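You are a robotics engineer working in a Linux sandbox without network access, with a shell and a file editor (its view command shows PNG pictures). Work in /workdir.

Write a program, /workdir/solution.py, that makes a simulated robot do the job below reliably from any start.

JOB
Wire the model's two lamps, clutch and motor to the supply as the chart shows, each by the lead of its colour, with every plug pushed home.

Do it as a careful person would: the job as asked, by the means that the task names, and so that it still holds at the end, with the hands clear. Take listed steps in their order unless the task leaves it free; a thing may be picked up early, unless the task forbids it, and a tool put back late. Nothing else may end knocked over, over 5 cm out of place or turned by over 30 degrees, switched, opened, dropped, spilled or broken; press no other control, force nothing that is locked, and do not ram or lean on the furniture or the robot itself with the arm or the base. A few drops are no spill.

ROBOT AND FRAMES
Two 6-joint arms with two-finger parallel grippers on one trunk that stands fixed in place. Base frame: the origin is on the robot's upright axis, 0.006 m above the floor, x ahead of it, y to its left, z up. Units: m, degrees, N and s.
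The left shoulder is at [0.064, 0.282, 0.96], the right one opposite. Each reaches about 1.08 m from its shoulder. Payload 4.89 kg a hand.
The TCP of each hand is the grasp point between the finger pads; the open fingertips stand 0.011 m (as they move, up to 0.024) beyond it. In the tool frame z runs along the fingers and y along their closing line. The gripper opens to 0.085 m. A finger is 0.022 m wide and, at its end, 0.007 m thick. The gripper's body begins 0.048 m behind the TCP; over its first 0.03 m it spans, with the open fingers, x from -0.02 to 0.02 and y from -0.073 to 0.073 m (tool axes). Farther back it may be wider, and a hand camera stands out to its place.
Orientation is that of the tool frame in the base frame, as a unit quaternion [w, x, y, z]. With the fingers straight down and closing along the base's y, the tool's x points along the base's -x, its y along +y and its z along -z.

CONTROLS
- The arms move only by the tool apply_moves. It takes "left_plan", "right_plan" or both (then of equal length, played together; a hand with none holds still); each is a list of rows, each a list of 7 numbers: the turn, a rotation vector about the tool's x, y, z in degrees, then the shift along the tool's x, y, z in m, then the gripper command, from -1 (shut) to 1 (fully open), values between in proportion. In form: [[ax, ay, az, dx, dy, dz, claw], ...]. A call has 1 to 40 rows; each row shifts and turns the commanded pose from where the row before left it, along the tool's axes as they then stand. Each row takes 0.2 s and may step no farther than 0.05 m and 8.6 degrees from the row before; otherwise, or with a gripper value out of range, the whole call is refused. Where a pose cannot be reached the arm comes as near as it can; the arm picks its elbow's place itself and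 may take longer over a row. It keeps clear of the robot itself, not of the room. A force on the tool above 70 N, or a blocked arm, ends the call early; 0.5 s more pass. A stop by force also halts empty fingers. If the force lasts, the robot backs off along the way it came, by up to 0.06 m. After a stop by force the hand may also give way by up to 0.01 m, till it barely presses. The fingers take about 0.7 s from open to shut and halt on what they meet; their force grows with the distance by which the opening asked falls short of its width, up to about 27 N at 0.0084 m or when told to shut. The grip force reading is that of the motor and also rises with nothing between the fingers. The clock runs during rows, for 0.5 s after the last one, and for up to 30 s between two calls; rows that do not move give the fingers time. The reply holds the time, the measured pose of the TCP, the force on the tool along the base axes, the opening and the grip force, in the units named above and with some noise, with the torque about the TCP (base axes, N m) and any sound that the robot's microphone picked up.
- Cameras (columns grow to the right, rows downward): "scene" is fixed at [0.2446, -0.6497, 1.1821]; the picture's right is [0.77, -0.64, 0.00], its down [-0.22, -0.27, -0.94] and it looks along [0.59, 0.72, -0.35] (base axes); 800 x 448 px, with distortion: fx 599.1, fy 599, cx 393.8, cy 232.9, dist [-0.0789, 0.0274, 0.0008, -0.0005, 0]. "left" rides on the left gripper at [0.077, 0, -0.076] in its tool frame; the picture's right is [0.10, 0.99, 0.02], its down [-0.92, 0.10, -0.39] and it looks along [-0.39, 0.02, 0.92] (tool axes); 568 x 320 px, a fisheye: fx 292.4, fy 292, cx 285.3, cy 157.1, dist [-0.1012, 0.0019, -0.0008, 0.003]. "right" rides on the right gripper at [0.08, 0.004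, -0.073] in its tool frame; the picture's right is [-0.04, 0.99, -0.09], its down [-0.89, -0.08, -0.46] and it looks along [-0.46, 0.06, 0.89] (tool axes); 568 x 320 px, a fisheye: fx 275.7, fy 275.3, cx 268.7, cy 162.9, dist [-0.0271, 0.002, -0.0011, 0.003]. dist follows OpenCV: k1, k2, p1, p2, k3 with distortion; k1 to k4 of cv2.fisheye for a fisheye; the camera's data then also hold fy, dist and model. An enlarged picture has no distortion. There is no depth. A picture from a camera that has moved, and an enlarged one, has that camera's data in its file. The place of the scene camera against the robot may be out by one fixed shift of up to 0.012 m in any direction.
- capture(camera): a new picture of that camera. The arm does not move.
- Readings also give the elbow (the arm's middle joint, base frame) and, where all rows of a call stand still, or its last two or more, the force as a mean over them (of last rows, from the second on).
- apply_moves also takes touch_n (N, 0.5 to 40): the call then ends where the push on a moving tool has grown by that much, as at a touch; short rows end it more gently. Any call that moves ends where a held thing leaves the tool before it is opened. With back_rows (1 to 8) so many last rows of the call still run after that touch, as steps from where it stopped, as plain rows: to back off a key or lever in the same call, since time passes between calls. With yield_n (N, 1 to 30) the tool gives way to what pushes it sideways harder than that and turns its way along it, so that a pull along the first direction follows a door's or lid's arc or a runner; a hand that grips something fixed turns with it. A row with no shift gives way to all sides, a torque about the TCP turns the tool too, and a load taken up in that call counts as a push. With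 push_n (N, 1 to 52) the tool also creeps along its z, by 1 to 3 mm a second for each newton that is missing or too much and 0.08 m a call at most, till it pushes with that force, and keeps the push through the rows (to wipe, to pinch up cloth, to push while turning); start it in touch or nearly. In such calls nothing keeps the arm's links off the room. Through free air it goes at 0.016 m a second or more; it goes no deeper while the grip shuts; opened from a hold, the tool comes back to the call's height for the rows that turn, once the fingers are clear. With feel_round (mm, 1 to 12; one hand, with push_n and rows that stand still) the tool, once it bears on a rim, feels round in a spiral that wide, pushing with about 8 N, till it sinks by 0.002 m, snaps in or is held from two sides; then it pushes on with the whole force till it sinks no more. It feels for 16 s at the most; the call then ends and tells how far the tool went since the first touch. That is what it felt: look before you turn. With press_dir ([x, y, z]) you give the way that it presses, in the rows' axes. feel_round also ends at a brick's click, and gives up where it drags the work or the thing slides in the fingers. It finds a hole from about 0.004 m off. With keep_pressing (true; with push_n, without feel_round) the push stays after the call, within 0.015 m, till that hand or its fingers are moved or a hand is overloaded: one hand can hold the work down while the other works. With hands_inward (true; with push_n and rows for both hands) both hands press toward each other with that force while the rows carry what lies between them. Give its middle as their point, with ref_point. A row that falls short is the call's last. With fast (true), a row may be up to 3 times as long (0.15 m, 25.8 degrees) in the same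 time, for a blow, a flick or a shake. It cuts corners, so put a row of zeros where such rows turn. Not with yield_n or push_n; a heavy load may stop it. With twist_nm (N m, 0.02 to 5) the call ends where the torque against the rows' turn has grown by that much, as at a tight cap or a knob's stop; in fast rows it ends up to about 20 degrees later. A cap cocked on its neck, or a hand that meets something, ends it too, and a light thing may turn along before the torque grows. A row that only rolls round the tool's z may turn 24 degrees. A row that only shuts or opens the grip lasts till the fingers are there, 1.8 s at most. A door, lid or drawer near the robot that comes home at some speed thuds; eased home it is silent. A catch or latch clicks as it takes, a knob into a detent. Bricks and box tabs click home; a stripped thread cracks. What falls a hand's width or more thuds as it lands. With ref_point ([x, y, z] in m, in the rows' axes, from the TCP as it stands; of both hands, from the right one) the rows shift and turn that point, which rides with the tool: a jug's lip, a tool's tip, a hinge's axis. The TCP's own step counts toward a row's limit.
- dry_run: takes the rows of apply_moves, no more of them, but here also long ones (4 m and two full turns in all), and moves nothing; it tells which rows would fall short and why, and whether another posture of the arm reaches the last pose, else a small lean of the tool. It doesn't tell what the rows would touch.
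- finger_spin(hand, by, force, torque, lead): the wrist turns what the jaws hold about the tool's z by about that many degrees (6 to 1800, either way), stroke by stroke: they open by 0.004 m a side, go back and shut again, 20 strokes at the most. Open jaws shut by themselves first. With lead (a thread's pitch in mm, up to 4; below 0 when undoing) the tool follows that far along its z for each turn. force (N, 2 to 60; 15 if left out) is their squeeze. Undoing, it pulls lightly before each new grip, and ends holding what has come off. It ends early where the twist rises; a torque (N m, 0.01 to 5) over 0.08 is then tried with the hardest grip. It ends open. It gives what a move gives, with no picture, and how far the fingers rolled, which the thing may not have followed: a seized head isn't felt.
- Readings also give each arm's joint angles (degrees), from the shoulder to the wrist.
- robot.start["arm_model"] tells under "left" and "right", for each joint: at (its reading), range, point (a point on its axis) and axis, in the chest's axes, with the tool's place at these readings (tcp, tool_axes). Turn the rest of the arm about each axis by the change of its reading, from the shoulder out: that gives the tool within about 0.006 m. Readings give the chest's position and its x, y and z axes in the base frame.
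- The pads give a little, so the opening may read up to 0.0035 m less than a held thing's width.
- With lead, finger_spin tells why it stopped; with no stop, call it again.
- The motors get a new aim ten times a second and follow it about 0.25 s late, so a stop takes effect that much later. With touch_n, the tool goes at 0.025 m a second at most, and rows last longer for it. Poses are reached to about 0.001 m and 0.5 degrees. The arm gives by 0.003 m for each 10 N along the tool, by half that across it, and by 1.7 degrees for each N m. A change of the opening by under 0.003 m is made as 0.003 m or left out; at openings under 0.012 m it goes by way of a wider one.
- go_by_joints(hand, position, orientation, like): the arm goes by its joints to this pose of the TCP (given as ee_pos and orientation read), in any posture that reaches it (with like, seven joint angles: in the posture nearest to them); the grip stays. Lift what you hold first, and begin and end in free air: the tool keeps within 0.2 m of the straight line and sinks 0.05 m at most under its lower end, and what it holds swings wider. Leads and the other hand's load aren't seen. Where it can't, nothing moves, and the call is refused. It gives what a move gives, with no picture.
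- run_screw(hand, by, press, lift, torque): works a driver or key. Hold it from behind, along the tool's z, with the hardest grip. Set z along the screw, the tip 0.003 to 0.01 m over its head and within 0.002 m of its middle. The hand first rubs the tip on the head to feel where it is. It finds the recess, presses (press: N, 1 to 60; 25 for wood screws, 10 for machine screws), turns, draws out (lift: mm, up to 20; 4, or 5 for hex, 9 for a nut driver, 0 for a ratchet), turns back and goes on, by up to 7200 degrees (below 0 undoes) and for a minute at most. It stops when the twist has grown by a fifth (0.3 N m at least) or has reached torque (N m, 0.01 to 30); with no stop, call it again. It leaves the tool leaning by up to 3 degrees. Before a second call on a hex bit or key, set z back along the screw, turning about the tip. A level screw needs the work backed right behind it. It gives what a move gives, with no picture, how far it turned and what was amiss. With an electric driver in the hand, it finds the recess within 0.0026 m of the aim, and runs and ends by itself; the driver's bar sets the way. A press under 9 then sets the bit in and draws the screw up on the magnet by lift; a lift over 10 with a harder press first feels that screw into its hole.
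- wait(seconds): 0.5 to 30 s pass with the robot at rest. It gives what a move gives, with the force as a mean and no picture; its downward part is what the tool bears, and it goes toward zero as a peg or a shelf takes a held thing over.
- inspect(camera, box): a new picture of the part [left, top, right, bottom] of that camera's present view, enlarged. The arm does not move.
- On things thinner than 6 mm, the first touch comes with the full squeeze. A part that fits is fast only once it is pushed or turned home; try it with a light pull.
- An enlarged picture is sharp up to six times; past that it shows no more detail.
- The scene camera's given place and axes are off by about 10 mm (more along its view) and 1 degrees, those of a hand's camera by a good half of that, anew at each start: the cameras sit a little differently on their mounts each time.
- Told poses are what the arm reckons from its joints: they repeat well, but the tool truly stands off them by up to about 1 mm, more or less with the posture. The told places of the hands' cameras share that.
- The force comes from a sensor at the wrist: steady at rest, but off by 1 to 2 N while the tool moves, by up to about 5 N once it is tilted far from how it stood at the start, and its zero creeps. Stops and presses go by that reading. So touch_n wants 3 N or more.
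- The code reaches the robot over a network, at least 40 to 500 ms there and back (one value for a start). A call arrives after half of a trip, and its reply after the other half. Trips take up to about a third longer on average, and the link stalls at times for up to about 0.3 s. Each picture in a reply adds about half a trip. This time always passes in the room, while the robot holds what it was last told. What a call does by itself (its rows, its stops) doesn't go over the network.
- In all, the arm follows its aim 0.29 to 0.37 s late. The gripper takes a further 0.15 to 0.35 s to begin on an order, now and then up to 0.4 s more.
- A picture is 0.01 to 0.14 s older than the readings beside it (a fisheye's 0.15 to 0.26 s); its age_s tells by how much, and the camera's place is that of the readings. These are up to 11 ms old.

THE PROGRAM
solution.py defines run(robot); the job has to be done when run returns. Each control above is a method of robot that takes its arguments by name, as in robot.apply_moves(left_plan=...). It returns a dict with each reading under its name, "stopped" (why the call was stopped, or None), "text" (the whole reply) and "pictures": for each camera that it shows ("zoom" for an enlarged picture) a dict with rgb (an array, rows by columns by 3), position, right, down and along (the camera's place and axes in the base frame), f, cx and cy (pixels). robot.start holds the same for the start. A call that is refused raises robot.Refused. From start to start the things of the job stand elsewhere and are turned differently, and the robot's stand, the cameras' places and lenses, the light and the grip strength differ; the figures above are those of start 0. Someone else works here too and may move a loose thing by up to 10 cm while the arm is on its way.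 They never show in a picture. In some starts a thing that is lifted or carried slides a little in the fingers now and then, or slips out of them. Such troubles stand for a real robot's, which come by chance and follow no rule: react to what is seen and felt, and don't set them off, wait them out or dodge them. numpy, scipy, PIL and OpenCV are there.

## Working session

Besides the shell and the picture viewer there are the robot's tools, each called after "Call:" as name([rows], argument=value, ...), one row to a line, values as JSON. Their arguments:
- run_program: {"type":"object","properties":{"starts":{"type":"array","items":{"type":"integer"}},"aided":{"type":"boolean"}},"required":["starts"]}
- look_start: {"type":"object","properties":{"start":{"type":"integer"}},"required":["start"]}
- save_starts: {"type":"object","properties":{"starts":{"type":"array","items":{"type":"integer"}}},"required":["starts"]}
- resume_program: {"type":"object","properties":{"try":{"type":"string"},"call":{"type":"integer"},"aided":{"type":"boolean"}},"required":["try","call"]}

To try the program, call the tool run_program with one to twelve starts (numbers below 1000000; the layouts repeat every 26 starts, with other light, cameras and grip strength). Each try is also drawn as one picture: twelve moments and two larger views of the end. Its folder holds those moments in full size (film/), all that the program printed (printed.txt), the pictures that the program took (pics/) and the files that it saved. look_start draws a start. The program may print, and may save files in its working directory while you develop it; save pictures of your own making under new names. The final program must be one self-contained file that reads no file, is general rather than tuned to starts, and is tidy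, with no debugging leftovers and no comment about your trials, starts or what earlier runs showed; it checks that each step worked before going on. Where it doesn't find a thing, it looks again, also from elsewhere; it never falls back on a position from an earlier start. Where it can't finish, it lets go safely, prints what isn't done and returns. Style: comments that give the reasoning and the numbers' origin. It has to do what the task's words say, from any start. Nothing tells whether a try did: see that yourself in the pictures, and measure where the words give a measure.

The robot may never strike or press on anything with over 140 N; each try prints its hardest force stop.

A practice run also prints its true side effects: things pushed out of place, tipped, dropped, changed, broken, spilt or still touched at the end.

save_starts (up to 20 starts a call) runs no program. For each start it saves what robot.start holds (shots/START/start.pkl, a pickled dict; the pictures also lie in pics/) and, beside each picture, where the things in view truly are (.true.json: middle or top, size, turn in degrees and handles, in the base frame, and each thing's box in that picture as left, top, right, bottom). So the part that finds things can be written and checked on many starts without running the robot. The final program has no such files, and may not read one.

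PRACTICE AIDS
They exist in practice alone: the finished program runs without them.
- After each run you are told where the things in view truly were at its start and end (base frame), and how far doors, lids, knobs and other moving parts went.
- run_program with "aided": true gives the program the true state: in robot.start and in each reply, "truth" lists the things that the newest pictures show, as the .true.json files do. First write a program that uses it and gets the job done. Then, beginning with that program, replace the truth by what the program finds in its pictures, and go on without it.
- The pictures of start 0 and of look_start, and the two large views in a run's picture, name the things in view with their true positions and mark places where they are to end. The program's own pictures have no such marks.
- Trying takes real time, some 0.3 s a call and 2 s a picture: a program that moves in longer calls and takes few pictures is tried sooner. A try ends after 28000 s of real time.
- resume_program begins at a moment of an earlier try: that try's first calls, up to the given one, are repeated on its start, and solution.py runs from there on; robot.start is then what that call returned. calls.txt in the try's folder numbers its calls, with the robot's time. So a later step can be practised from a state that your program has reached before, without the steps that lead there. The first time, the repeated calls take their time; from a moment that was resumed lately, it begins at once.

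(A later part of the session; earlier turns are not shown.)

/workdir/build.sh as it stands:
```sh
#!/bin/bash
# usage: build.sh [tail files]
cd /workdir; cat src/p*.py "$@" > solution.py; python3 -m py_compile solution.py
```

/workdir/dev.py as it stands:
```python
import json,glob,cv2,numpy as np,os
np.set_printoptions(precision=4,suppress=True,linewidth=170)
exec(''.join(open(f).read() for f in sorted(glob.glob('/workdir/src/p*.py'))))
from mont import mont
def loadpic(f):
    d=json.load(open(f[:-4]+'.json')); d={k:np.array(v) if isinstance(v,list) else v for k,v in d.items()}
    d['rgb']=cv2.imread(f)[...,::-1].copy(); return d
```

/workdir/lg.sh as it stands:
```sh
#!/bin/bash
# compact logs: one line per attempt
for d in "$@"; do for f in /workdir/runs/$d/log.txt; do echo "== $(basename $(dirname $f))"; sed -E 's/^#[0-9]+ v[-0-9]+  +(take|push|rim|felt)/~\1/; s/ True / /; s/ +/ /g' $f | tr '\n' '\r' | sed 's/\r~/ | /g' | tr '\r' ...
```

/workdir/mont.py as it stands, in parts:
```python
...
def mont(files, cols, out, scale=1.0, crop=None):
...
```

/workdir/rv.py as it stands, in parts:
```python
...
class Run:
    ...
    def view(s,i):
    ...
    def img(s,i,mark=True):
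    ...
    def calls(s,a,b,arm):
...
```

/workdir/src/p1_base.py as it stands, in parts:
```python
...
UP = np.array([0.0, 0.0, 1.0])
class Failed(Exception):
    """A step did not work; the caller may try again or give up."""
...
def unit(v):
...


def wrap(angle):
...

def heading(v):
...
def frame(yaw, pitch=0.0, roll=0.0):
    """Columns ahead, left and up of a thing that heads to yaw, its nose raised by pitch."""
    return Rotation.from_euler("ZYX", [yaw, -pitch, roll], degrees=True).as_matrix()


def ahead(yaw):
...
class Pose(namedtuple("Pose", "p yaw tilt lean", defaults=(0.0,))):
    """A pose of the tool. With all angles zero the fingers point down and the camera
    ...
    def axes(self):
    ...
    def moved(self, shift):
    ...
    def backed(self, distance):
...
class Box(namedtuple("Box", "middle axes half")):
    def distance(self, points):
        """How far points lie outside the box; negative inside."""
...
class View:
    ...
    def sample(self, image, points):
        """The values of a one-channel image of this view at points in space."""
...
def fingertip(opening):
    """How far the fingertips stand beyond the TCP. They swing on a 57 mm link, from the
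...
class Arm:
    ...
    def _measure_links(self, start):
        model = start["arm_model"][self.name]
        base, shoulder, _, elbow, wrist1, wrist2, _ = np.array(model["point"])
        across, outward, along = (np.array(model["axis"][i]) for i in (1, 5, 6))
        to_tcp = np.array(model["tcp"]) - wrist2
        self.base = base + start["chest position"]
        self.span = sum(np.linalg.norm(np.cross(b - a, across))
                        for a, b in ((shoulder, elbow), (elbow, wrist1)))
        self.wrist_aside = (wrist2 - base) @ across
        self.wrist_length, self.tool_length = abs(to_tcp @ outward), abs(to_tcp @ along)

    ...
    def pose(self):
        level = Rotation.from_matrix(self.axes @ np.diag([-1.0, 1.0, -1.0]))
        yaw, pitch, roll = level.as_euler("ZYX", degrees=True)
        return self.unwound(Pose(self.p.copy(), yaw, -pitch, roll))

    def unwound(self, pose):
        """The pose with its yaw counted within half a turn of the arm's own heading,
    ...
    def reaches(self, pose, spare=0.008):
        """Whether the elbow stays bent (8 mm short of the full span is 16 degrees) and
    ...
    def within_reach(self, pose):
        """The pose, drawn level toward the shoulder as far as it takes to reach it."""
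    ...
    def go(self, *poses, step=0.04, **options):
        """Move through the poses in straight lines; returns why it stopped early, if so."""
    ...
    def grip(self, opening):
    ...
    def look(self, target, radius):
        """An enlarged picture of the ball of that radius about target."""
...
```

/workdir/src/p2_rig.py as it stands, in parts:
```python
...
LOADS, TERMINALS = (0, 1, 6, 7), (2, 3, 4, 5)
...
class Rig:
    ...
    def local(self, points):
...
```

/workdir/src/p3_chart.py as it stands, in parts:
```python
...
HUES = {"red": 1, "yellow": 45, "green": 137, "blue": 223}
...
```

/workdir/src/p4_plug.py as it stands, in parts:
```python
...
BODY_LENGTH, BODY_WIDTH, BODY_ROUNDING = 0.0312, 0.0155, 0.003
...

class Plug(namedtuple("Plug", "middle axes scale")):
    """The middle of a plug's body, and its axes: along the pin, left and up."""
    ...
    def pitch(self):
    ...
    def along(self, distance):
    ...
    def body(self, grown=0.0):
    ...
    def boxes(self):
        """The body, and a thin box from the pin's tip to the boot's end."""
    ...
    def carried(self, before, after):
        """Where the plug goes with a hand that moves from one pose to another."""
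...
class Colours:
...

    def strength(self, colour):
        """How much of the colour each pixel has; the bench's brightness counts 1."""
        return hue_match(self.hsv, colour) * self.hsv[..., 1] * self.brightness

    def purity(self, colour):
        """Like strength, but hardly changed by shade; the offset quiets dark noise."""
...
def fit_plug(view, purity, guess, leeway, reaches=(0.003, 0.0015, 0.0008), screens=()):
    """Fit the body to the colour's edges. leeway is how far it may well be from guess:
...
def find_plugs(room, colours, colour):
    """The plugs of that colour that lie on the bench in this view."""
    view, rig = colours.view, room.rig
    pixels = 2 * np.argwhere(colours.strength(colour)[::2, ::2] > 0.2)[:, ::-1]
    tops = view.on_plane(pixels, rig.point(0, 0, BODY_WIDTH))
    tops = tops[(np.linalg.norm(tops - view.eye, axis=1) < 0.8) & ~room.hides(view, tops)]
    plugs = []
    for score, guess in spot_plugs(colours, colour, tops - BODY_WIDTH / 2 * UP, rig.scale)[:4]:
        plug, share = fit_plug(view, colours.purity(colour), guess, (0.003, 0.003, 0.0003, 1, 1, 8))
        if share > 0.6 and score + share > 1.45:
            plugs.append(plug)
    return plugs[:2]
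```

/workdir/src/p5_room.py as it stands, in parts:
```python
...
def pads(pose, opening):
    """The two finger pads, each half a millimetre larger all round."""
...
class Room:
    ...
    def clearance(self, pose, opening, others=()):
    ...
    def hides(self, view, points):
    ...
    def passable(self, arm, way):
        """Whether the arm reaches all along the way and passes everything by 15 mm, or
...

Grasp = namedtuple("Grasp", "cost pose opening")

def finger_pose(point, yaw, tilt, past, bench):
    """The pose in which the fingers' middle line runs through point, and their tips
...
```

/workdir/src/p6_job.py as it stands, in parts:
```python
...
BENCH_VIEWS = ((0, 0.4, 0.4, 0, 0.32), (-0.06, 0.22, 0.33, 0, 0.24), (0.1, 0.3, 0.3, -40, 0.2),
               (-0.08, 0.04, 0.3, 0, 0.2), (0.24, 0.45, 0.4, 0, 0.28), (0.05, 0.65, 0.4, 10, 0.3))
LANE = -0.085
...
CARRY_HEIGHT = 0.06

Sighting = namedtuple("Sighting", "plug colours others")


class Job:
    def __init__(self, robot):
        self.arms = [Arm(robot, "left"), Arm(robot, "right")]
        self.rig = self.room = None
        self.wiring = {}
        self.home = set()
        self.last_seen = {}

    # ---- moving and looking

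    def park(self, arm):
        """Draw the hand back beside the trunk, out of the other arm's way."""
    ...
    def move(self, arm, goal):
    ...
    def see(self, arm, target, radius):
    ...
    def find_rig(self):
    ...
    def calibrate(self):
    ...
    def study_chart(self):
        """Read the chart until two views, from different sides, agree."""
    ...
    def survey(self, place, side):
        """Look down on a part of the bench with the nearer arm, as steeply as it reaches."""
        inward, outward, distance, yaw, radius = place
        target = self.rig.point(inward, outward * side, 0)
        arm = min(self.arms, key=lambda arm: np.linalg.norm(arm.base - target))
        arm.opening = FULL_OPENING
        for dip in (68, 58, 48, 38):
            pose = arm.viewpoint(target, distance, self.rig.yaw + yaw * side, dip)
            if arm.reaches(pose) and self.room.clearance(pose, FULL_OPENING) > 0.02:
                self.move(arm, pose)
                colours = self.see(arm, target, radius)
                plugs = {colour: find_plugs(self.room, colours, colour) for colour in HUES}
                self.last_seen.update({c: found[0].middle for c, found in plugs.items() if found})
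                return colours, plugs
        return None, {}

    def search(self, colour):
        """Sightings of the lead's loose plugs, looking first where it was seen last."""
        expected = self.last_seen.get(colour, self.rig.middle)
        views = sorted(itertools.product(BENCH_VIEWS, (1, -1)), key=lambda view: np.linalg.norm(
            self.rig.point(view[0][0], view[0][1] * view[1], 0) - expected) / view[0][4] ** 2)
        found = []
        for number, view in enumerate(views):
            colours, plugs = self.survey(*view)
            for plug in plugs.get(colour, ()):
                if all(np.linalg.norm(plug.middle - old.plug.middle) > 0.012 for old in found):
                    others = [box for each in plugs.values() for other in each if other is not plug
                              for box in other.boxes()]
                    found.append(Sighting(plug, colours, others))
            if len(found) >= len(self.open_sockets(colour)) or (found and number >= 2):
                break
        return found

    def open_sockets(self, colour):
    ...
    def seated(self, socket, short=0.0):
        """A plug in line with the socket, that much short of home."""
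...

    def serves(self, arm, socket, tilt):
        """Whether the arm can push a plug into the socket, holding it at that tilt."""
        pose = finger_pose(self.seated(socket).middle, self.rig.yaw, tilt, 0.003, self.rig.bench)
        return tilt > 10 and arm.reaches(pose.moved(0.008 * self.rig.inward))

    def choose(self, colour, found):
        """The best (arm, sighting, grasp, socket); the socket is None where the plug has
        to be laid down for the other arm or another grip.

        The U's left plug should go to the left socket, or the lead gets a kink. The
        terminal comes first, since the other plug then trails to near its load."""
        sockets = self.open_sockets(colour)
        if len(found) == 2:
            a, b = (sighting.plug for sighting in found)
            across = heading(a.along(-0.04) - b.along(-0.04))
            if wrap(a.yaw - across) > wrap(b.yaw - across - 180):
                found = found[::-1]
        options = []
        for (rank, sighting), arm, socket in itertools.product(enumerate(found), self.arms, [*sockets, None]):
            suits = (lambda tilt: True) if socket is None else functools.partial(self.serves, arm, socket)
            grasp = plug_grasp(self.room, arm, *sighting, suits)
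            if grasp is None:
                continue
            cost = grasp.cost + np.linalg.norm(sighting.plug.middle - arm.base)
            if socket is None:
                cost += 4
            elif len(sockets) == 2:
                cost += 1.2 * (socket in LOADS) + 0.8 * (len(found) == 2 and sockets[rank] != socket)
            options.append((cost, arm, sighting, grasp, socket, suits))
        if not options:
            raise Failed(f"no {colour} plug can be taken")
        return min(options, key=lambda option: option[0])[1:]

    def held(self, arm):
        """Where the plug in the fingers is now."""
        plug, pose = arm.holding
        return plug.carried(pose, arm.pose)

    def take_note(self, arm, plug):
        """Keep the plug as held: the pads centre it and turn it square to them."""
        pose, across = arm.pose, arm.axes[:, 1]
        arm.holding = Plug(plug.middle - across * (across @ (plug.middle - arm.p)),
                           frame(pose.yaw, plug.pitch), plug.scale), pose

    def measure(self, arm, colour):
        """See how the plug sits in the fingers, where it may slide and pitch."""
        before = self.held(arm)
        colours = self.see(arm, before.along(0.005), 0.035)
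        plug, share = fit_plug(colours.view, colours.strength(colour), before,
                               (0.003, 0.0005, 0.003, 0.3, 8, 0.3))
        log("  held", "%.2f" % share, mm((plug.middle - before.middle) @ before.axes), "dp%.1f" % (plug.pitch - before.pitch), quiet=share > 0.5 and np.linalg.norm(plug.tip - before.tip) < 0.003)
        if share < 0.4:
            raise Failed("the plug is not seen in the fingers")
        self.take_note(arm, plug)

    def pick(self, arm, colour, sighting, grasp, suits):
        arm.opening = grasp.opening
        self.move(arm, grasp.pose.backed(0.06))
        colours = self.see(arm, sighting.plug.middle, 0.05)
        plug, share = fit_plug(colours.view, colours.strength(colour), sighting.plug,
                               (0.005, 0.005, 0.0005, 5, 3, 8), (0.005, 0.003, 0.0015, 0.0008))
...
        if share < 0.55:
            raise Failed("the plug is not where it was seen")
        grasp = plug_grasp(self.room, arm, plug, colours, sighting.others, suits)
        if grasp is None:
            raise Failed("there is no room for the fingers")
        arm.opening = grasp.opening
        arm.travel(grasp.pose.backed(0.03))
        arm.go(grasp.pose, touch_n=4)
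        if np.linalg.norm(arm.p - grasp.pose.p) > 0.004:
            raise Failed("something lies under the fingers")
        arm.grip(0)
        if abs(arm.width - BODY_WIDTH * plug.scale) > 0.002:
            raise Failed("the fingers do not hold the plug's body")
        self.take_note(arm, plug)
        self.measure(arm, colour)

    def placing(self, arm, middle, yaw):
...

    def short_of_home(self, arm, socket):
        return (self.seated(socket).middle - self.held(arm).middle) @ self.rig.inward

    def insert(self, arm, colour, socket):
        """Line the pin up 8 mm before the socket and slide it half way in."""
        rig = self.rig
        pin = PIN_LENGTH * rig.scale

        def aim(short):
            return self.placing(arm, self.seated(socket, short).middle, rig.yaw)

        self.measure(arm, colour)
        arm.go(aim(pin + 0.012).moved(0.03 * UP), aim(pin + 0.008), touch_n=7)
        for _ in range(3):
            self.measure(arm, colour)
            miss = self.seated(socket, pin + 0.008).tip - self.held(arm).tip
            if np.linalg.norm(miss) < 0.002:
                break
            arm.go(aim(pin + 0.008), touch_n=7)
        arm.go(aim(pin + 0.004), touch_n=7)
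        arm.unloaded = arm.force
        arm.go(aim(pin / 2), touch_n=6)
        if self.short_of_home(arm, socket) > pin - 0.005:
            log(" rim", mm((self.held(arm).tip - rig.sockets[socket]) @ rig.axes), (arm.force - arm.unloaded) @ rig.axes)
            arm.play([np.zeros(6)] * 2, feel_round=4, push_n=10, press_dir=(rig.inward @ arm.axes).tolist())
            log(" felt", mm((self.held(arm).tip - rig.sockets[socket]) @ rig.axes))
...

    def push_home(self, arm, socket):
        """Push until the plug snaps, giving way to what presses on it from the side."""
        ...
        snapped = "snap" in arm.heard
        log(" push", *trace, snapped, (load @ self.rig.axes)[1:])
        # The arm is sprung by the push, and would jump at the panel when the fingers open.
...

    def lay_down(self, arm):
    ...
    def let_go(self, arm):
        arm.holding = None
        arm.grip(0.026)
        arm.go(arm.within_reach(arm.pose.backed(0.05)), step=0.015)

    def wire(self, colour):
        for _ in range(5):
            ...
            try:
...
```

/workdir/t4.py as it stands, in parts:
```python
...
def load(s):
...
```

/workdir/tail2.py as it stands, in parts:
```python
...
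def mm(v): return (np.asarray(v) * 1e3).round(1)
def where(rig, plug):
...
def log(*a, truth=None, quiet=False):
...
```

```bash
cd /workdir && python3 - <<'EOF'
def edit(p):
    global s,path
    path='/workdir/src/'+p; s=open(path).read()
def save(): open(path,'w').write(s)
def sub(a,b,new):
    global s
    i=s.index(a); j=s.index(b,i) if b else len(s); s=s[:i]+new+s[j:]
def rep(a,b):
    global s
    assert a in s,a; s=s.replace(a,b)

edit('p1_base.py')
rep('''Rotation.from_euler("ZYX", [yaw, -pitch, roll], degrees=True)''','''Rotation.from_euler("ZXY", [yaw, roll, -pitch], degrees=True)''')
rep('''yaw, pitch, roll = level.as_euler("ZYX", degrees=True)''','''yaw, roll, pitch = level.as_euler("ZXY", degrees=True)''')
save()

edit('p4_plug.py')
rep('''    def strength(self, colour):''','''    def bare(self, points):
        """Whether the view shows plain grey bench at these points."""
        return ((self.view.sample(self.hsv[..., 1], points) < 0.22)
                & (self.view.sample(self.brightness, points) > 0.35))

    def strength(self, colour):''')
rep('''        if share > 0.6 and score + share > 1.45:
''','''        around = plug.middle + 0.03 * np.array([ahead(yaw) for yaw in range(0, 360, 15)])
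        if share > 0.6 and score + share > 1.45 and colours.bare(around).mean() > 0.35:
''')
rep('''    tops = tops[(np.linalg.norm(tops - view.eye, axis=1) < 0.8) & ~room.hides(view, tops)]
''','''    tops = tops[(np.abs(rig.local(tops)) < (0.38, 0.8, 1)).all(1) & ~room.hides(view, tops)]
''')
save()

edit('p5_room.py')
sub('Grasp = namedtuple',None,'''def finger_pose(point, yaw, tilt, lean, opening, bench):
    """The pose in which the fingers' middle line runs through point, and their tips
    stand 4.5 mm past it, or their lowest corner 0.8 mm over the bench."""
    pose = Pose(point, yaw, tilt, lean)
    x, y, z = np.abs(pose.axes[2])
    room = (point[2] - bench - 0.0008 - 0.011 * x - (opening / 2 + 0.007) * y) / z
    return pose.backed(fingertip(BODY_WIDTH) - min(0.0045, room))


def clutter(colours, plug, point, width, opening):
    """The share of the bench between the plug and a finger's back that leads cover."""
    spots = np.array([[point + plug.axes @ [x, side * y, -0.003]
                       for x in np.linspace(-0.012, 0.012, 7)
                       for y in np.linspace(width / 2 + 0.0027, opening / 2 + 0.008, 6)]
                      for side in (-1, 1)])
    covered = colours.view.sample(colours.leads, spots) > 0.5
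    return (covered & ~plug.body(0.0015).hides(colours.view.eye, spots)).mean(1).max()


# Where a plug can be held, as (place along it, width there, opening, cost). Only its body
# is firm enough for the push; the pin or the boot will do to draw it out of a tight spot.
HOLDS = ((-0.001, BODY_WIDTH, 0.03, 0), (-0.001, BODY_WIDTH, 0.021, 0.3),
         (-0.007, BODY_WIDTH, 0.03, 0.4), (-0.007, BODY_WIDTH, 0.021, 0.7),
         (0.032, PIN_WIDTH, 0.018, 0.6), (0.032, PIN_WIDTH, 0.009, 1.0),
         (-0.031, BOOT_WIDTH, 0.018, 0.8))
# A tilt of 20 degrees keeps the gripper's body off the lamp when the plug is home. More
# tilt reaches farther, until at 35 degrees the camera meets the bench.
TILTS = (20, 14, 27, 33, 0, -15)
LEANS = (0, -12, 12, -24, 24)

Grasp = namedtuple("Grasp", "cost pose opening width tilt firm")


def grasps(room, arm, plug, colours, others):
    """All ways in which the arm can take the plug."""
    own = heading(plug.middle - arm.base)
    # A plug that points at the shoulder is taken askew; the pads turn it as they shut.
    yaw = own + np.clip(wrap(plug.yaw - own), -155, 155)
    near = [box for box in others if box.distance(plug.middle) < 0.08]
    for place, width, opening, hold_cost in HOLDS:
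        point = plug.along(place)
        hold_cost += 6 * clutter(colours, plug, point, width, opening)
        if opening - width < 0.002 + 0.022 * abs(np.tan(np.radians(yaw - plug.yaw))):
            continue
        for tilt, lean in itertools.product(TILTS, LEANS):
            pose = finger_pose(point, yaw, tilt + plug.pitch, lean, opening, room.rig.bench)
            short = np.linalg.norm(pose.p - point) - fingertip(BODY_WIDTH)
            if (pose.tilt > 35 or short > 0.003
                    or not (arm.reaches(pose) and arm.reaches(pose.backed(0.06)))):
                continue
            gap = min(room.clearance(pose, opening, near), room.clearance(pose.backed(0.06), opening))
            if gap > 0.0005:
                cost = (hold_cost + abs(tilt - 20) / 30 + abs(lean) / 20
                        + 2 * max(0, 1 - gap / 0.008) ** 2)
                firm = width == BODY_WIDTH and tilt > 10 and abs(lean) < 15
                yield Grasp(cost, pose, opening, width * plug.scale, tilt, firm)


''')
save()
edit('p4_plug.py'); rep("PIN_LENGTH, BOOT_LENGTH, CABLE_WIDTH = 0.0292, 0.010, 0.005","PIN_LENGTH, PIN_WIDTH = 0.0292, 0.0056\nBOOT_LENGTH, BOOT_WIDTH = 0.010, 0.008"); save()

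edit('p6_job.py')
rep('''Sighting = namedtuple("Sighting", "plug colours others")
''','''LEASH, TETHER = 0.23, 0.3
STAGING = [(inward, left) for inward in (-0.075, 0, 0.07) for left in np.arange(-0.6, 0.61, 0.04)]

Sighting = namedtuple("Sighting", "plug colours others")
Plan = namedtuple("Plan", "cost arm index grasp socket track")
''')
rep("        self.last_seen = {}\n","        self.last_seen = {}\n        self.views = []\n        self.failed = []\n        self.moves = dict.fromkeys(HUES, 0)\n")
rep("{c: found[0].middle for c, found in plugs.items() if found}","{colour: np.mean([plug.middle for plug in found], axis=0)\n                                       for colour, found in plugs.items() if found}")
rep('''                plugs = {colour: find_plugs(self.room, colours, colour) for colour in HUES}
''','''                self.views.append(colours)
                plugs = {colour: find_plugs(self.room, colours, colour)[:len(self.open_sockets(colour))]
                         for colour in HUES if self.open_sockets(colour)}
''')
rep("        found = []\n        for number","        found, self.views = [], []\n        for number")
sub("    def serves(","    def held(",'''    def serves(self, arm, socket, tilt):
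        """Whether the arm can push a plug into the socket, holding it at that tilt."""
        return arm.reaches(Pose(self.seated(socket, -0.008).middle, self.rig.yaw, tilt).backed(0.021))

    def track(self, colour, start, end):
        """Points on the bench by which a plug gets from start to end, round the row's
        end, and never farther from its other plug's socket than the lead allows."""
        rig = self.rig
        (inward, left, _), (end_inward, end_left, _) = rig.local(start), rig.local(end)
        if inward > -0.04:
            wide = np.sign(left) * max(abs(left), np.sign(left) * end_left, 0.36)
            corners = [rig.point(inward, wide, 0), rig.point(end_inward, wide, 0)]
        else:
            corners = [rig.point(min(end_inward, LANE), left, 0)]
        for socket in self.home.intersection(self.wiring[colour]):
            anchor = np.r_[rig.sockets[socket][:2], rig.bench]
            leash = max(TETHER, np.linalg.norm(start - anchor))
            corners = [towed(corner, anchor, leash) for corner in corners]
        return [*corners, end]

    def awkwardness(self, point):
        """0 where a plug is easy to take, rising to 1 by a box or out of reach."""
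        gap = min(box.distance(point + 0.01 * UP) for box in self.room.boxes)
        far = min(np.linalg.norm((point - arm.base)[:2]) for arm in self.arms)
        return np.clip(max((0.075 - gap) / 0.04, (far - 0.97) / 0.06), 0, 1)

    def trailing_cost(self, mate, stuck, way):
        """What speaks against dragging the lead's other plug along behind this way."""
        point, snag = mate, False
        for a, b in zip(way, way[1:]):
            for share in np.linspace(0, 1, 8):
                point = towed(point, a + share * (b - a), LEASH)
                snag |= self.room.boxes[0].distance(point + 0.01 * UP) < 0
        left_behind = stuck and np.linalg.norm(point - mate) < 0.06
        crowded = any(np.linalg.norm(point - self.seated(socket, 0.08).middle) < 0.07 for socket in self.home)
        return 4 * max(self.awkwardness(point), snag, left_behind) + crowded

    def staging_cost(self, colour, spot):
        """What speaks against laying a plug down there; None if it is no place for one."""
        patch = spot + np.mgrid[-0.04:0.05:16j, -0.035:0.035:13j, :1].reshape(3, -1).T @ self.rig.axes.T
        free = max((colours.bare(patch) | (colours.view.sample(colours.purity(colour), patch) > 0.1)).mean()
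                   * (colours.bare(patch).mean() > 0.6) for colours in self.views)
        if free < 0.75 or any(np.linalg.norm(spot - self.rig.sockets[socket]) > TETHER
                              for socket in self.home.intersection(self.wiring[colour])):
            return None
        useful = any(arm.reaches(Pose(spot + 0.03 * UP, self.rig.yaw, 20), 0.03) and self.serves(arm, socket, 27)
                     for arm in self.arms for socket in self.open_sockets(colour))
        inward, left, _ = self.rig.local(spot)
        return (8 * (1 - free) + 4 * self.awkwardness(spot) + 4 * (not useful)
                + 8 * (inward + 0.075) + abs(abs(left) - 0.36))

    def plans(self, colour, found):
        """Ways to go on with a lead: one of its plugs into a socket, or at a higher cost
        to a place on the bench from which that goes better."""
        rig, sockets = self.rig, self.open_sockets(colour)
        ways = [{arm: sorted((grasp._replace(cost=grasp.cost + 1.5 * sum(
            np.linalg.norm(grasp.pose.p - p) < 0.004 for p in self.failed))
            for grasp in grasps(self.room, arm, *sighting)), key=lambda grasp: grasp.cost)
            for arm in self.arms} for sighting in found]
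        goals = [(socket, np.r_[self.seated(socket, -LANE - BODY_LENGTH / 2).middle[:2], rig.bench],
                  0.3 * (socket in LOADS)) for socket in sockets]
        for inward, left in STAGING:
            cost = self.staging_cost(colour, rig.point(inward, left, 0))
            if cost is not None:
                goals.append((None, rig.point(inward, left, 0), 2 + 0.7 * self.moves[colour] + cost))
        for index, (plug, _, _) in enumerate(found):
            for socket, end, cost in goals:
                track = self.track(colour, plug.middle, end)
                if len(found) == 2:
                    stuck = not any(grasp.firm for each in ways[1 - index].values() for grasp in each)
                    cost += self.trailing_cost(found[1 - index].plug.middle, stuck, [plug.middle, *track])
                for arm, options in ways[index].items():
                    suits = ((lambda grasp: arm.reaches(Pose(end, rig.yaw, grasp.tilt).backed(0.06), 0.04))
                             if socket is None else
                             (lambda grasp: grasp.firm and self.serves(arm, socket, grasp.tilt)))
                    for grasp in itertools.islice(filter(suits, options), 1):
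                        yield Plan(cost + grasp.cost + np.linalg.norm(plug.middle - arm.base),
                                   arm, index, grasp, socket, track)

''')
sub("    def take_note(","    def short_of_home(",'''    def take_note(self, arm, plug):
        """Keep the plug as held: the pads centre it and turn it square to them."""
        across = arm.axes[:, 1]
        up = unit(np.cross(plug.axes[:, 0], across))
        arm.holding = Plug(plug.middle - across * (across @ (plug.middle - arm.p)),
                           np.column_stack([np.cross(across, up), across, up]), plug.scale), arm.pose

    def measure(self, arm, colour):
        """See how the plug sits in the fingers, where it may slide and pitch."""
        before = self.held(arm)
        colours = self.see(arm, before.along(0.005), 0.04)
        fit = functools.partial(fit_plug, colours.view, colours.purity(colour),
                                screens=pads(arm.pose, BODY_WIDTH * before.scale))
        plug, share = fit(before, (0.001, 0.0005, 0.001, 0.3, 3, 0.3))
        if share < 0.75:
            plug, share = max((fit(before._replace(middle=before.middle - sunk * UP),
                                   (0.002, 0.0005, 0.004, 0.3, 12, 0.3), (0.005, 0.003, 0.0015, 0.0008))
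                               for sunk in (0, 0.005, 0.01, -0.005)), key=lambda result: result[1])
        log("  held", "%.2f" % share, mm((plug.middle - before.middle) @ before.axes), "dp%.1f" % (plug.pitch - before.pitch), quiet=share > 0.75 and np.linalg.norm(plug.tip - before.tip) < 0.003)
        if share < 0.4:
            raise Failed("the plug is not seen in the fingers")
        self.take_note(arm, plug)

    def look_closely(self, arm, colour, sighting, grasp):
        """See the plug again from just above the grasp; it may have been moved."""
        arm.opening = max(grasp.opening, 0.03)
        self.move(arm, grasp.pose.backed(0.06))
        colours = self.see(arm, sighting.plug.middle, 0.06)
        plug, share = fit_plug(colours.view, colours.purity(colour), sighting.plug,
                               (0.005, 0.005, 0.0005, 5, 3, 8), (0.005, 0.003, 0.0015, 0.0008),
                               pads(arm.pose, arm.opening))
        log(" near", "%.2f" % share, mm((plug.middle - sighting.plug.middle) @ plug.axes), "p%.0f" % plug.pitch, quiet=share > 0.8 and abs(plug.pitch) < 4)
        if share < 0.55:
            raise Failed("the plug is not where it was seen")
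        return Sighting(plug, colours, sighting.others)

    def pick(self, arm, plug, grasp):
        arm.opening = grasp.opening
        self.move(arm, grasp.pose.backed(0.03))
        arm.grip(grasp.opening)
        arm.go(grasp.pose, touch_n=4)
        if np.linalg.norm(arm.p - grasp.pose.p) > 0.004:
            raise Failed("something lies under the fingers")
        arm.grip(0)
        if abs(arm.width - grasp.width) > (0.002 if grasp.firm else 0.0045) or arm.width < 0.001:
            raise Failed(f"the fingers do not hold the plug {arm.width}")
        self.take_note(arm, plug)

    def placing(self, arm, middle, yaw):
        """The hand's pose that has the held plug level, at middle and heading to yaw."""
        plug = self.held(arm)
        goal = Pose(middle, yaw, np.degrees(np.arcsin(arm.axes[:, 2] @ plug.axes[:, 0])))
        return arm.unwound(goal.moved(middle - plug.carried(arm.pose, goal).middle))

    def carry(self, arm, track):
        """Lift the held plug and take it along the track, turning it to face the panel
        as early as there is room. A lead that snags stops the move."""
        lifted = arm.pose.backed(CARRY_HEIGHT - 0.01)
        start = self.held(arm).carried(arm.pose, lifted).middle
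        points = np.array(track) + CARRY_HEIGHT * UP
        for turn in (*range(len(points) - 2, len(points) + 1), 0):
            way = [lifted, *(lifted.moved(point - start) for point in points[:turn]),
                   *(self.placing(arm, point, self.rig.yaw) for point in points[min(turn, len(points) - 1):])]
            way = [arm.unwound(arm.within_reach(pose)) for pose in way]
            if self.room.passable(arm, [arm.pose, *way]):
                stopped = arm.go(*way, touch_n=7)
                if stopped:
                    raise Failed(f"the plug did not come along: {stopped}")
                return
        raise Failed("there is no free way for the plug")

''')
sub("    def wire(self",None,'''    def advance(self, colour):
        """Move one plug of the lead: home if that is a good plan, else to a better place."""
        found = self.search(colour)
        log(colour, *[where(self.rig, s.plug) for s in found], truth=len(found) != len(self.open_sockets(colour)) and colour)
        first = cheapest(self.plans(colour, found))
        arm, index = first.arm, first.index
        self.failed.append(first.grasp.pose.p)
        found[index] = self.look_closely(arm, colour, found[index], first.grasp)
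        plan = cheapest(plan for plan in self.plans(colour, found) if (plan.arm, plan.index) == (arm, index))
        self.failed[-1] = plan.grasp.pose.p
        log(" take", arm.name[0], index, "c%.1f/%.1f t%d l%d w%.0f ->" % (plan.grasp.cost, plan.cost, plan.grasp.tilt, plan.grasp.pose.lean, plan.grasp.width * 1e3), plan.socket if plan.socket is not None else mm(self.rig.local(plan.track[-1])[:2]))
        self.pick(arm, found[index].plug, plan.grasp)
        self.carry(arm, plan.track)
        self.last_seen[colour] = towed(self.last_seen[colour], plan.track[-1], LEASH)
        if plan.socket is None:
            self.lay_down(arm)
        else:
            self.insert(arm, colour, plan.socket)
            if not self.push_home(arm, plan.socket):
                raise Failed("the plug does not snap home")
            self.home.add(plan.socket)
            self.let_go(arm)
            self.room.boxes += self.seated(plan.socket).boxes()
            self.moves[colour] = -1
        self.failed.pop()

    def wire(self):
        def turn(colour):
            """A lead that is begun goes first, then the one nearest to the panel's
            front, which lies in the others' way; one that gives trouble waits."""
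            inward, left, _ = self.rig.local(self.last_seen.get(colour, np.zeros(3)))
            return (self.moves[colour] // 4, len(self.open_sockets(colour)), abs(left) + 2 * max(inward + 0.03, 0))

        while True:
            waiting = [colour for colour in self.wiring if self.open_sockets(colour) and self.moves[colour] < 5]
            if not waiting:
                return
            colour = min(waiting, key=turn)
            try:
                self.advance(colour)
            except Failed as why:
                log(" !", why)
                for arm in self.arms:
                    if arm.holding:
                        if self.room.clearance(arm.pose, arm.width) < 0.04 and abs(self.rig.local(arm.p)[1]) < 0.24:
                            arm.go(arm.pose.moved(-0.045 * self.rig.inward))
                        self.lay_down(arm)
                    elif arm.p[2] < self.rig.bench + 0.07:
                        self.let_go(arm)
            self.moves[colour] += 1


def cheapest(plans):
    best = min(plans, key=lambda plan: plan.cost, default=None)
    if best is None:
        raise Failed("no plug of the lead can be taken")
    return best


def towed(point, tug, leash):
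    """Where a point on a leash ends when the leash's other end is at tug."""
    return tug + (point - tug) * min(1, leash / (np.linalg.norm(point - tug) + 1e-9))


def run(robot):
    job = Job(robot)
    job.find_rig()
    job.calibrate()
    job.study_chart()
    for side in (-1, 1):
        job.survey(BENCH_VIEWS[0], side)
    job.wire()
    for arm in job.arms:
        job.park(arm)
    log("HOME", len(job.home))
''')
rep("        arm.grip(0.026)\n","        arm.grip(max(arm.opening, arm.width + 0.01))\n")
rep('''            log(" rim", mm((self.held(arm).tip - rig.sockets[socket]) @ rig.axes), (arm.force - arm.unloaded) @ rig.axes)\n''','''            log(" rim", mm((self.held(arm).tip - rig.sockets[socket]) @ rig.inward))\n''')
rep('''log(" push", *trace, snapped, (load @ self.rig.axes)[1:])''','''log(" push", *(trace if len(trace) > 4 else trace[-1:]), snapped)''')
save()
EOF
./build.sh tail2.py
```

```text
(no output)
```

Call:
run_program(starts=[1,3,22], aided=true)

```text
start 1: the program ran to its end; ended at 789 s after 294 calls; force stops 0; side effects: none; picture: runs/012_start1/film.png
truly, at the start (base frame, m): red lead middle [0.916, 0.448, 0.737]; red plug middle [1.029, 0.43, 0.742], turned -125.0 degrees; red plug middle [1.024, 0.369, 0.742], turned -114.0 degrees; yellow lead middle [0.918, 0.249, 0.783]; yellow plug middle [1.026, 0.241, 0.744], turned -101.0 degrees; blue lead middle [0.747, -0.364, 0.737]; blue plug middle [0.869, -0.346, 0.742], turned -86.0 degrees; blue plug middle [0.863, -0.423, 0.742], turned -114.0 degrees; green lead middle [0.63, -0.515, 0.737]; green plug middle [0.675, -0.398, 0.742], turned -43.0 degrees; green plug middle [0.766, -0.475, 0.742], turned -65.0 degrees
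truly, at the end (base frame, m): red lead middle [0.736, 0.108, 0.759]; red plug middle [0.82, -0.004, 0.763], turned -97.0 degrees; red plug middle [0.844, 0.194, 0.763], turned -96.0 degrees; yellow lead middle [0.718, -0.091, 0.762]; yellow plug middle [0.717, -0.074, 0.743], turned 71.0 degrees; yellow plug middle [0.775, -0.039, 0.745], turned -158.0 degrees; blue lead middle [0.725, -0.058, 0.755]; blue plug middle [0.801, -0.163, 0.763], turned -97.0 degrees; blue plug middle [0.826, 0.041, 0.763], turned -96.0 degrees; green lead middle [0.704, -0.131, 0.754]; green plug middle [0.791, -0.246, 0.763], turned 111.0 degrees; green plug middle [0.81, -0.093, 0.763], turned -97.0 degrees
home 6 t 788.8

start 3: the program ran to its end; ended at 509 s after 206 calls; force stops 0; side effects: none; picture: runs/012_start3/film.png
truly, at the start (base frame, m): red lead middle [0.623, 0.511, 0.741]; red plug middle [0.754, 0.53, 0.746], turned -87.0 degrees; red plug middle [0.734, 0.476, 0.746], turned -91.0 degrees; yellow lead middle [0.61, 0.385, 0.741]; yellow plug middle [0.743, 0.391, 0.746], turned -92.0 degrees; yellow plug middle [0.716, 0.365, 0.746], turned -86.0 degrees; blue lead middle [0.941, -0.258, 0.741]; blue plug middle [1.024, -0.145, 0.746], turned -44.0 degrees; blue plug middle [1.056, -0.234, 0.746], turned -59.0 degrees; green lead middle [0.72, -0.257, 0.741]; green plug middle [0.846, -0.269, 0.746], turned -95.0 degrees; green plug middle [0.821, -0.325, 0.746], turned -119.0 degrees
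truly, at the end (base frame, m): red lead middle [0.702, 0.19, 0.762]; red plug middle [0.808, 0.101, 0.767], turned -83.0 degrees; red plug middle [0.783, 0.299, 0.767], turned -83.0 degrees; yellow lead middle [0.707, 0.123, 0.754]; yellow plug middle [0.812, 0.057, 0.767], turned -83.0 degrees; yellow plug middle [0.793, 0.216, 0.767], turned -83.0 degrees; blue lead middle [0.719, 0.032, 0.763]; blue plug middle [0.826, -0.058, 0.767], turned -83.0 degrees; blue plug middle [0.802, 0.145, 0.767], turned -83.0 degrees; green lead middle [0.782, -0.049, 0.753]; green plug middle [0.818, 0.013, 0.767], turned -83.0 degrees; green plug middle [0.836, -0.141, 0.767], turned -84.0 degrees
home 8 t 508.8

start 22: the program ran to its end; ended at 635 s after 246 calls; force stops 0; side effects: none; picture: runs/012_start22/film.png
truly, at the start (base frame, m): red lead middle [0.884, 0.285, 0.738]; red plug middle [0.998, 0.366, 0.743], turned -64.0 degrees; red plug middle [1.003, 0.255, 0.743], turned -79.0 degrees; yellow lead middle [0.664, 0.219, 0.74]; yellow plug middle [0.788, 0.234, 0.743], turned -74.0 degrees; yellow plug middle [0.771, 0.246, 0.743], turned -75.0 degrees; blue lead middle [0.798, -0.396, 0.738]; blue plug middle [0.904, -0.333, 0.743], turned -71.0 degrees; blue plug middle [0.92, -0.378, 0.743], turned -71.0 degrees; green lead middle [0.738, -0.41, 0.74]; green plug middle [0.87, -0.432, 0.743], turned -108.0 degrees; green plug middle [0.834, -0.464, 0.743], turned -99.0 degrees
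truly, at the end (base frame, m): red lead middle [0.723, 0.089, 0.762]; red plug middle [0.812, 0.189, 0.764], turned -95.0 degrees; red plug middle [0.795, -0.01, 0.764], turned -95.0 degrees; yellow lead middle [0.686, 0.035, 0.745]; yellow plug middle [0.805, 0.106, 0.764], turned -95.0 degrees; yellow plug middle [0.791, -0.054, 0.764], turned -95.0 degrees; blue lead middle [0.713, -0.053, 0.76]; blue plug middle [0.798, 0.033, 0.764], turned -95.0 degrees; blue plug middle [0.78, -0.169, 0.764], turned -95.0 degrees; green lead middle [0.735, -0.189, 0.759]; green plug middle [0.787, -0.097, 0.764], turned -95.0 degrees; green plug middle [0.774, -0.253, 0.764], turned -95.0 degrees
home 8 t 634.7
```

```bash
cd /workdir && ./lg.sh '012_*'
```

```text
== 012_start1
#28 v-1 cal 12 0.14 s 0.999
#42 v2 green (-107,-398,8,55d) (-12,-460,8,32d) | take r 1 c0.4/1.1 t20 l0 w15 -> 5 | rim 2.1 | felt [18.6 0.6 -0. ] | push -1/17 True
#63 v6 green (-92,-378,8,-35d) | take r 0 c1.1/2.1 t27 l0 w15 -> 7
#71 v8 held 0.97 [ 2.2 -0.5 4.2] dp-10.6 | push 2/17 True
#83 v10 blue (75,-384,8,-17d) (70,-315,8,9d) | take r 1 c1.0/2.7 t20 l12 w15 -> 6 | push -0/10 True
#101 v14 blue (-69,-332,8,-53d) | take r 0 c0.4/1.1 t20 l0 w15 -> 2 | rim 2.6 | felt [19.7 0.4 -0.1] | push -1/15 True
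#123 v18 yellow (161,291,8,-5d) (128,236,8,5d)
#125 v19 near 1.00 [-1.6 0.3 1.3] p7 | take l 0 c0.6/5.6 t20 l-12 w15 -> 4
#135 v22 held 0.98 [0.7 1.5 2.7] dp9.3
#137 v23 held 1.00 [11.6 -0.3 -2.3] dp22.5 | rim -0.9 | felt [33.8 -4.3 -0.4] | push -5/0 -5/11 -6/15 -7/18 -10/22 -11/26 -11/33 -12/40 -12/50 False
#151 v23 ! the plug does not snap home
#165 v28 yellow (-26,-29,8,-19d) | T
#168 v29 near 0.92 [-2.1 -2.1 17.4] p32 | take r 0 c2.4/6.9 t0 l0 w15 -> [-75. 0.]
#178 v30 yellow (-60,-3,8,145d) (-97,7,8,179d)
#180 v31 near 0.67 [ 1. -0.4 0.6] p1 | take r 1 c1.8/11.1 t0 l0 w6 -> [-75. 0.]
#191 v32 yellow (-75,-52,8,166d) (-70,-4,8,4d)
#194 v33 near 0.85 [1.4 1.7 0.8] p-6 | take r 1 c1.0/6.8 t20 l0 w15 -> 4 | push 15/1 3/14 2/21 -2/19 -6/17 -6/25 -6/35 -6/45 -6/50 False
#215 v35 ! the plug does not snap home
#222 v36 red (143,484,8,-29d) (144,421,8,-18d) | take l 1 c0.2/1.5 t27 l0 w15 -> 0 | push -0/16 True
#241 v40 red (-24,429,8,25d) | take l 0 c0.2/1.0 t27 l0 w15 -> 3 | rim 1.3 | felt [18.9 -0.1 -0.4] | push 1/13 True
#268 v46 yellow (-53,-17,8,8d) | T (-85,-59,9,177d) (-50,-3,12,-62d)
#270 v47 near 1.00 [ 0.1 -1.2 3.4] p-12 | take r 0 c0.1/1.0 t20 l0 w15 -> 4 | push 15/2 4/21 1/20 -1/20 -5/20 -5/29 -5/38 -5/47 False
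#289 v49 ! the plug does not snap home
#294 v49 HOME 6
== 012_start22
#28 v-1 cal 12 0.16 s 0.968
#41 v2 yellow (-59,271,8,23d) (-40,260,8,24d) | take l 1 c3.6/7.9 t20 l-12 w5 -> [-75. 360.]
#53 v4 yellow (-60,280,8,-6d) (-74,359,8,4d) | take l 0 c0.2/1.0 t27 l0 w15 -> 4 | push 1/15 True
#73 v8 yellow (-112,203,8,74d) | take l 0 c0.2/1.2 t27 l0 w15 -> 1 | push 0/22 True
#95 v12 green (63,-426,8,-5d) (96,-389,8,-13d) | take r 0 c0.2/1.3 t27 l0 w15 -> 7 | push 0/13 True
#114 v16 green (59,-389,8,-51d) | take r 0 c0.4/1.2 t33 l0 w15 -> 5
#120 v17 ! there is no free way for the plug
#125 v18 green (59,-390,8,-51d) | take r 0 c0.6/1.4 t20 l12 w15 -> 5 | push -0/20 True
#145 v22 blue (123,-296,8,24d) (142,-339,8,19d) | take r 0 c0.6/4.1 t20 l0 w5 -> [ -0. -360.]
#151 v23 ! there is no free way for the plug
#156 v24 blue (122,-295,8,25d) (142,-340,8,19d) | take r 0 c0.8/5.0 t0 l0 w15 -> [ -0. -360.]
#168 v26 blue (15,-348,8,24d) (59,-374,8,30d) | take r 1 c0.4/1.5 t20 l0 w15 -> 6 | push 1/16 True
#187 v30 blue (-114,-247,8,-84d) | take r 0 c0.4/1.1 t20 l0 w15 -> 2 | push -0/16 True
#207 v34 red (170,300,8,16d) (157,407,8,32d) | take l 1 c0.4/1.7 t20 l0 w15 -> 0 | rim 1.9 | felt [18.1 -0.3 -0.2] | push -0/16 True
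#228 v38 red (-59,263,8,65d) | take l 0 c0.6/1.4 t20 l-12 w15 -> 3 | rim -0.9 | felt [18. -1.1 0. ] | push 2/16 True
#246 v41 HOME 8
== 012_start3
#28 v-1 cal 12 0.14 s 0.985
#41 v2 yellow (-75,295,8,-2d) (-45,319,8,-8d) | take l 0 c1.0/2.3 t20 l12 w15 -> 1 | rim 1.8 | felt [17.8 0.1 0.5] | push 2/13 True
#60 v6 yellow (-52,307,8,35d) | take l 0 c0.4/1.1 t20 l0 w15 -> 4 | rim 0.9 | felt [17.9 -0. 0.5] | push 1/22 True
#82 v10 green (-49,-395,8,-36d) (-20,-348,8,-12d) | take r 0 c0.2/1.3 t27 l0 w15 -> 7 | rim 2.2 | felt [19. 0.7 -0.3] | push -1/16 True
#102 v14 green (-76,-323,8,-51d) | take r 0 c0.2/1.0 t27 l0 w15 -> 5 | rim 1.7 | felt [18.2 0.5 -0.1] | push -0/17 True
#124 v18 red (-17,456,8,-4d) (-44,405,8,-9d) | take l 1 c0.4/1.4 t20 l0 w15 -> 0 | rim 2.0 | felt [18.5 -0.1 0.1] | push 2/14 True
#143 v22 red (-54,416,8,50d) | take l 0 c0.4/1.1 t20 l0 w15 -> 3 | rim 1.3 | felt [19. 0.4 0.1] | push 0/17 True
#165 v26 blue (194,-346,8,24d) (175,-257,8,40d) | take r 1 c0.4/5.3 t20 l0 w15 -> 6 | rim 0.4 | felt [20.3 0.4 0.5] | push 1/11 True
#187 v31 blue (-26,-340,8,-36d) | take r 0 c0.2/1.0 t27 l0 w15 -> 2 | push 0/16 True
#206 v34 HOME 8
```

```bash
cd /workdir && python3 - <<'EOF'
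from rv import *
r=Run('012_start1'); r.calls(129,139,'left'); r.calls(207,212,'right')
mont([r.img(i) for i in (18,21,23,28,35,49)],3,'tmp/m1.png',0.7)
EOF
```

```text
129 [147.8 297.6  31.1] [  1.1 -25.9 -13.3] F [-0.4 -0.8 -0.3] M [ 0.09 -0.07  0.1 ] w 0.016 } None 
130 [-95.9 -21.4  84.1] [ -0.2 -20.3   0.1] F [-0.   0.1 -0.4] M [ 0.02 -0.01  0.03] w 0.016 'touch_n': 7} None 
132 [-71.1 -22.5  73.2] [ -0.3 -28.8   0.1] F [ 0.  -0.4 -0.5] M [ 0.07 -0.02  0.08] w 0.016 'touch_n': 7} stopped in r
134 [-69.1 -22.2  61.2] [ -0.3 -28.7   0.1] F [-0.  -0.7 -0.7] M [ 0.09 -0.03  0.12] w 0.016 'touch_n': 7} stopped in r
136 [-62.5 -22.5  41.8] [  0.3 -19.1  -0.1] F [-3.4  1.1 -0.3] M [-0.01 -0.    0.12] w 0.0156 'touch_n': 7} None 
138 [-62.9 -23.   42.6] [  0.3 -16.   -0.3] F [ 0.3 -0.2 -0.3] M [0.03 0.04 0.04] w 0.0156 'touch_n': 7} stopped in r
139 [-61.9 -22.4  51.4] [0.2 3.7 0.1] F [ 0.6  0.7 -0.2] M [-0.12  0.08 -0.01] w 0.0156 'touch_n': 7} None 
207 [-22.4 -21.8  44. ] [  0.  -21.7  -0.2] F [-20.7  -1.4  -3.6] M [ 0.1  -0.07  0.03] w 0.0156 'touch_n': 40} None 
208 [-18.3 -21.7  44. ] [  0.  -21.8  -0.2] F [-19.   -1.   -2.4] M [ 0.02  0.   -0.01] w 0.0156 'touch_n': 40} None 
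209 [-18.3 -21.7  44. ] [  0.  -21.7  -0.2] F [-27.2  -1.2  -1.6] M [ 0.01 -0.05 -0.05] w 0.0156 'touch_n': 40} None 
210 [-18.2 -21.7  44.1] [  0.  -21.4  -0.2] F [-37.3  -4.1  -0.2] M [ 0.01 -0.01 -0.04] w 0.0156 'touch_n': 40} None 
211 [-18.  -21.6  44.1] [  0.2 -21.2  -0.4] F [-46.3  -4.2   1.1] M [-0.02  0.12 -0.1 ] w 0.0156 'touch_n': 40} None 
212 [-17.9 -21.6  44.2] [  0.2 -20.8  -0.5] F [-51.8  -4.5   0.3] M [-0.01  0.22 -0.12] w 0.0156 'touch_n': 40} None 
```

View /workdir/tmp/m1.png

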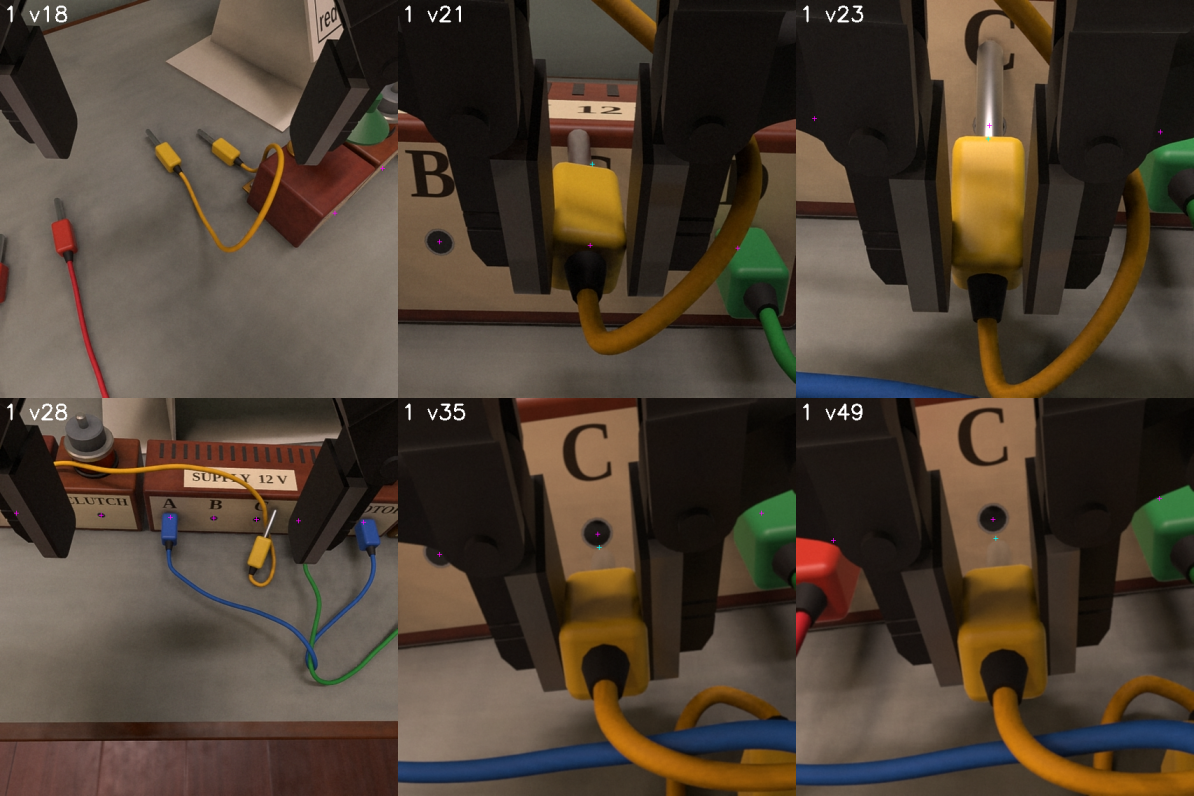

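```bash
cd /workdir && for d in 010_start0 012_start1 012_start3 011_start8 012_start22; do echo $d $(grep -ho 'gripper_force: [0-9.]*' runs/$d/replies.txt | awk '{print $2}' | sort -n | tail -1); done
cat > tail3.py <<'EOF'
def run(robot):
    np.set_printoptions(precision=1,suppress=True)
    a=Arm(robot,'right'); a.opening=0; inw=ahead(-6.8); A=frame(-6.8); p0=a.p.copy()
    def st(n):
        T=robot.capture(camera='right')['truth']; T=T['things'] if isinstance(T,dict) else T
        t=min((t for t in T if t['name']=='yellow plug'),key=lambda t:np.linalg.norm(t['centre']-p0))
        print(n,(a.p-p0)@A*1e3,a.force@A,a.width,(t['centre']-p0)@A*1e3,t['yaw'],t['tilt'],a.heard)
    a.heard=''; st('0'); a.look(a.pose.backed(-0.02).p,0.04)
    a.go(a.pose.moved(-0.007*inw)); a.grip(0.022); st('open')
    a.go(a.pose.moved(-0.04*inw)); a.go(Pose(a.pose.backed(-0.0195).p,a.pose.yaw,8).backed(0.0195)); a.grip(0.0105); st('boot'); a.look(a.pose.backed(-0.02).p,0.04)
    a.go(a.pose.moved(0.015*inw),touch_n=5); st('touch')
    for i in range(8):
        a.go(a.pose.moved(0.003*inw),touch_n=40); st(i)
        if a.heard or -a.force@inw>50: break
    a.look(a.pose.backed(-0.02).p,0.04)
EOF
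python3 - <<'EOF'
import pickle,json,numpy as np
st=pickle.load(open('/workdir/shots/1/start.pkl','rb'))
s=open('/workdir/tail3.py').read()
s=s.replace("    a=Arm(","    robot.start['arm_model']=%s\n    robot.start['pictures']=robot.capture(camera='right')['pictures']\n    a=Arm("%json.dumps(st['arm_model']))
open('/workdir/tail3.py','w').write(s)
EOF
./build.sh tail3.py
```

```text
010_start0 27.5
012_start1 31.3
012_start3 43.6
011_start8 37.3
012_start22 30.4
```

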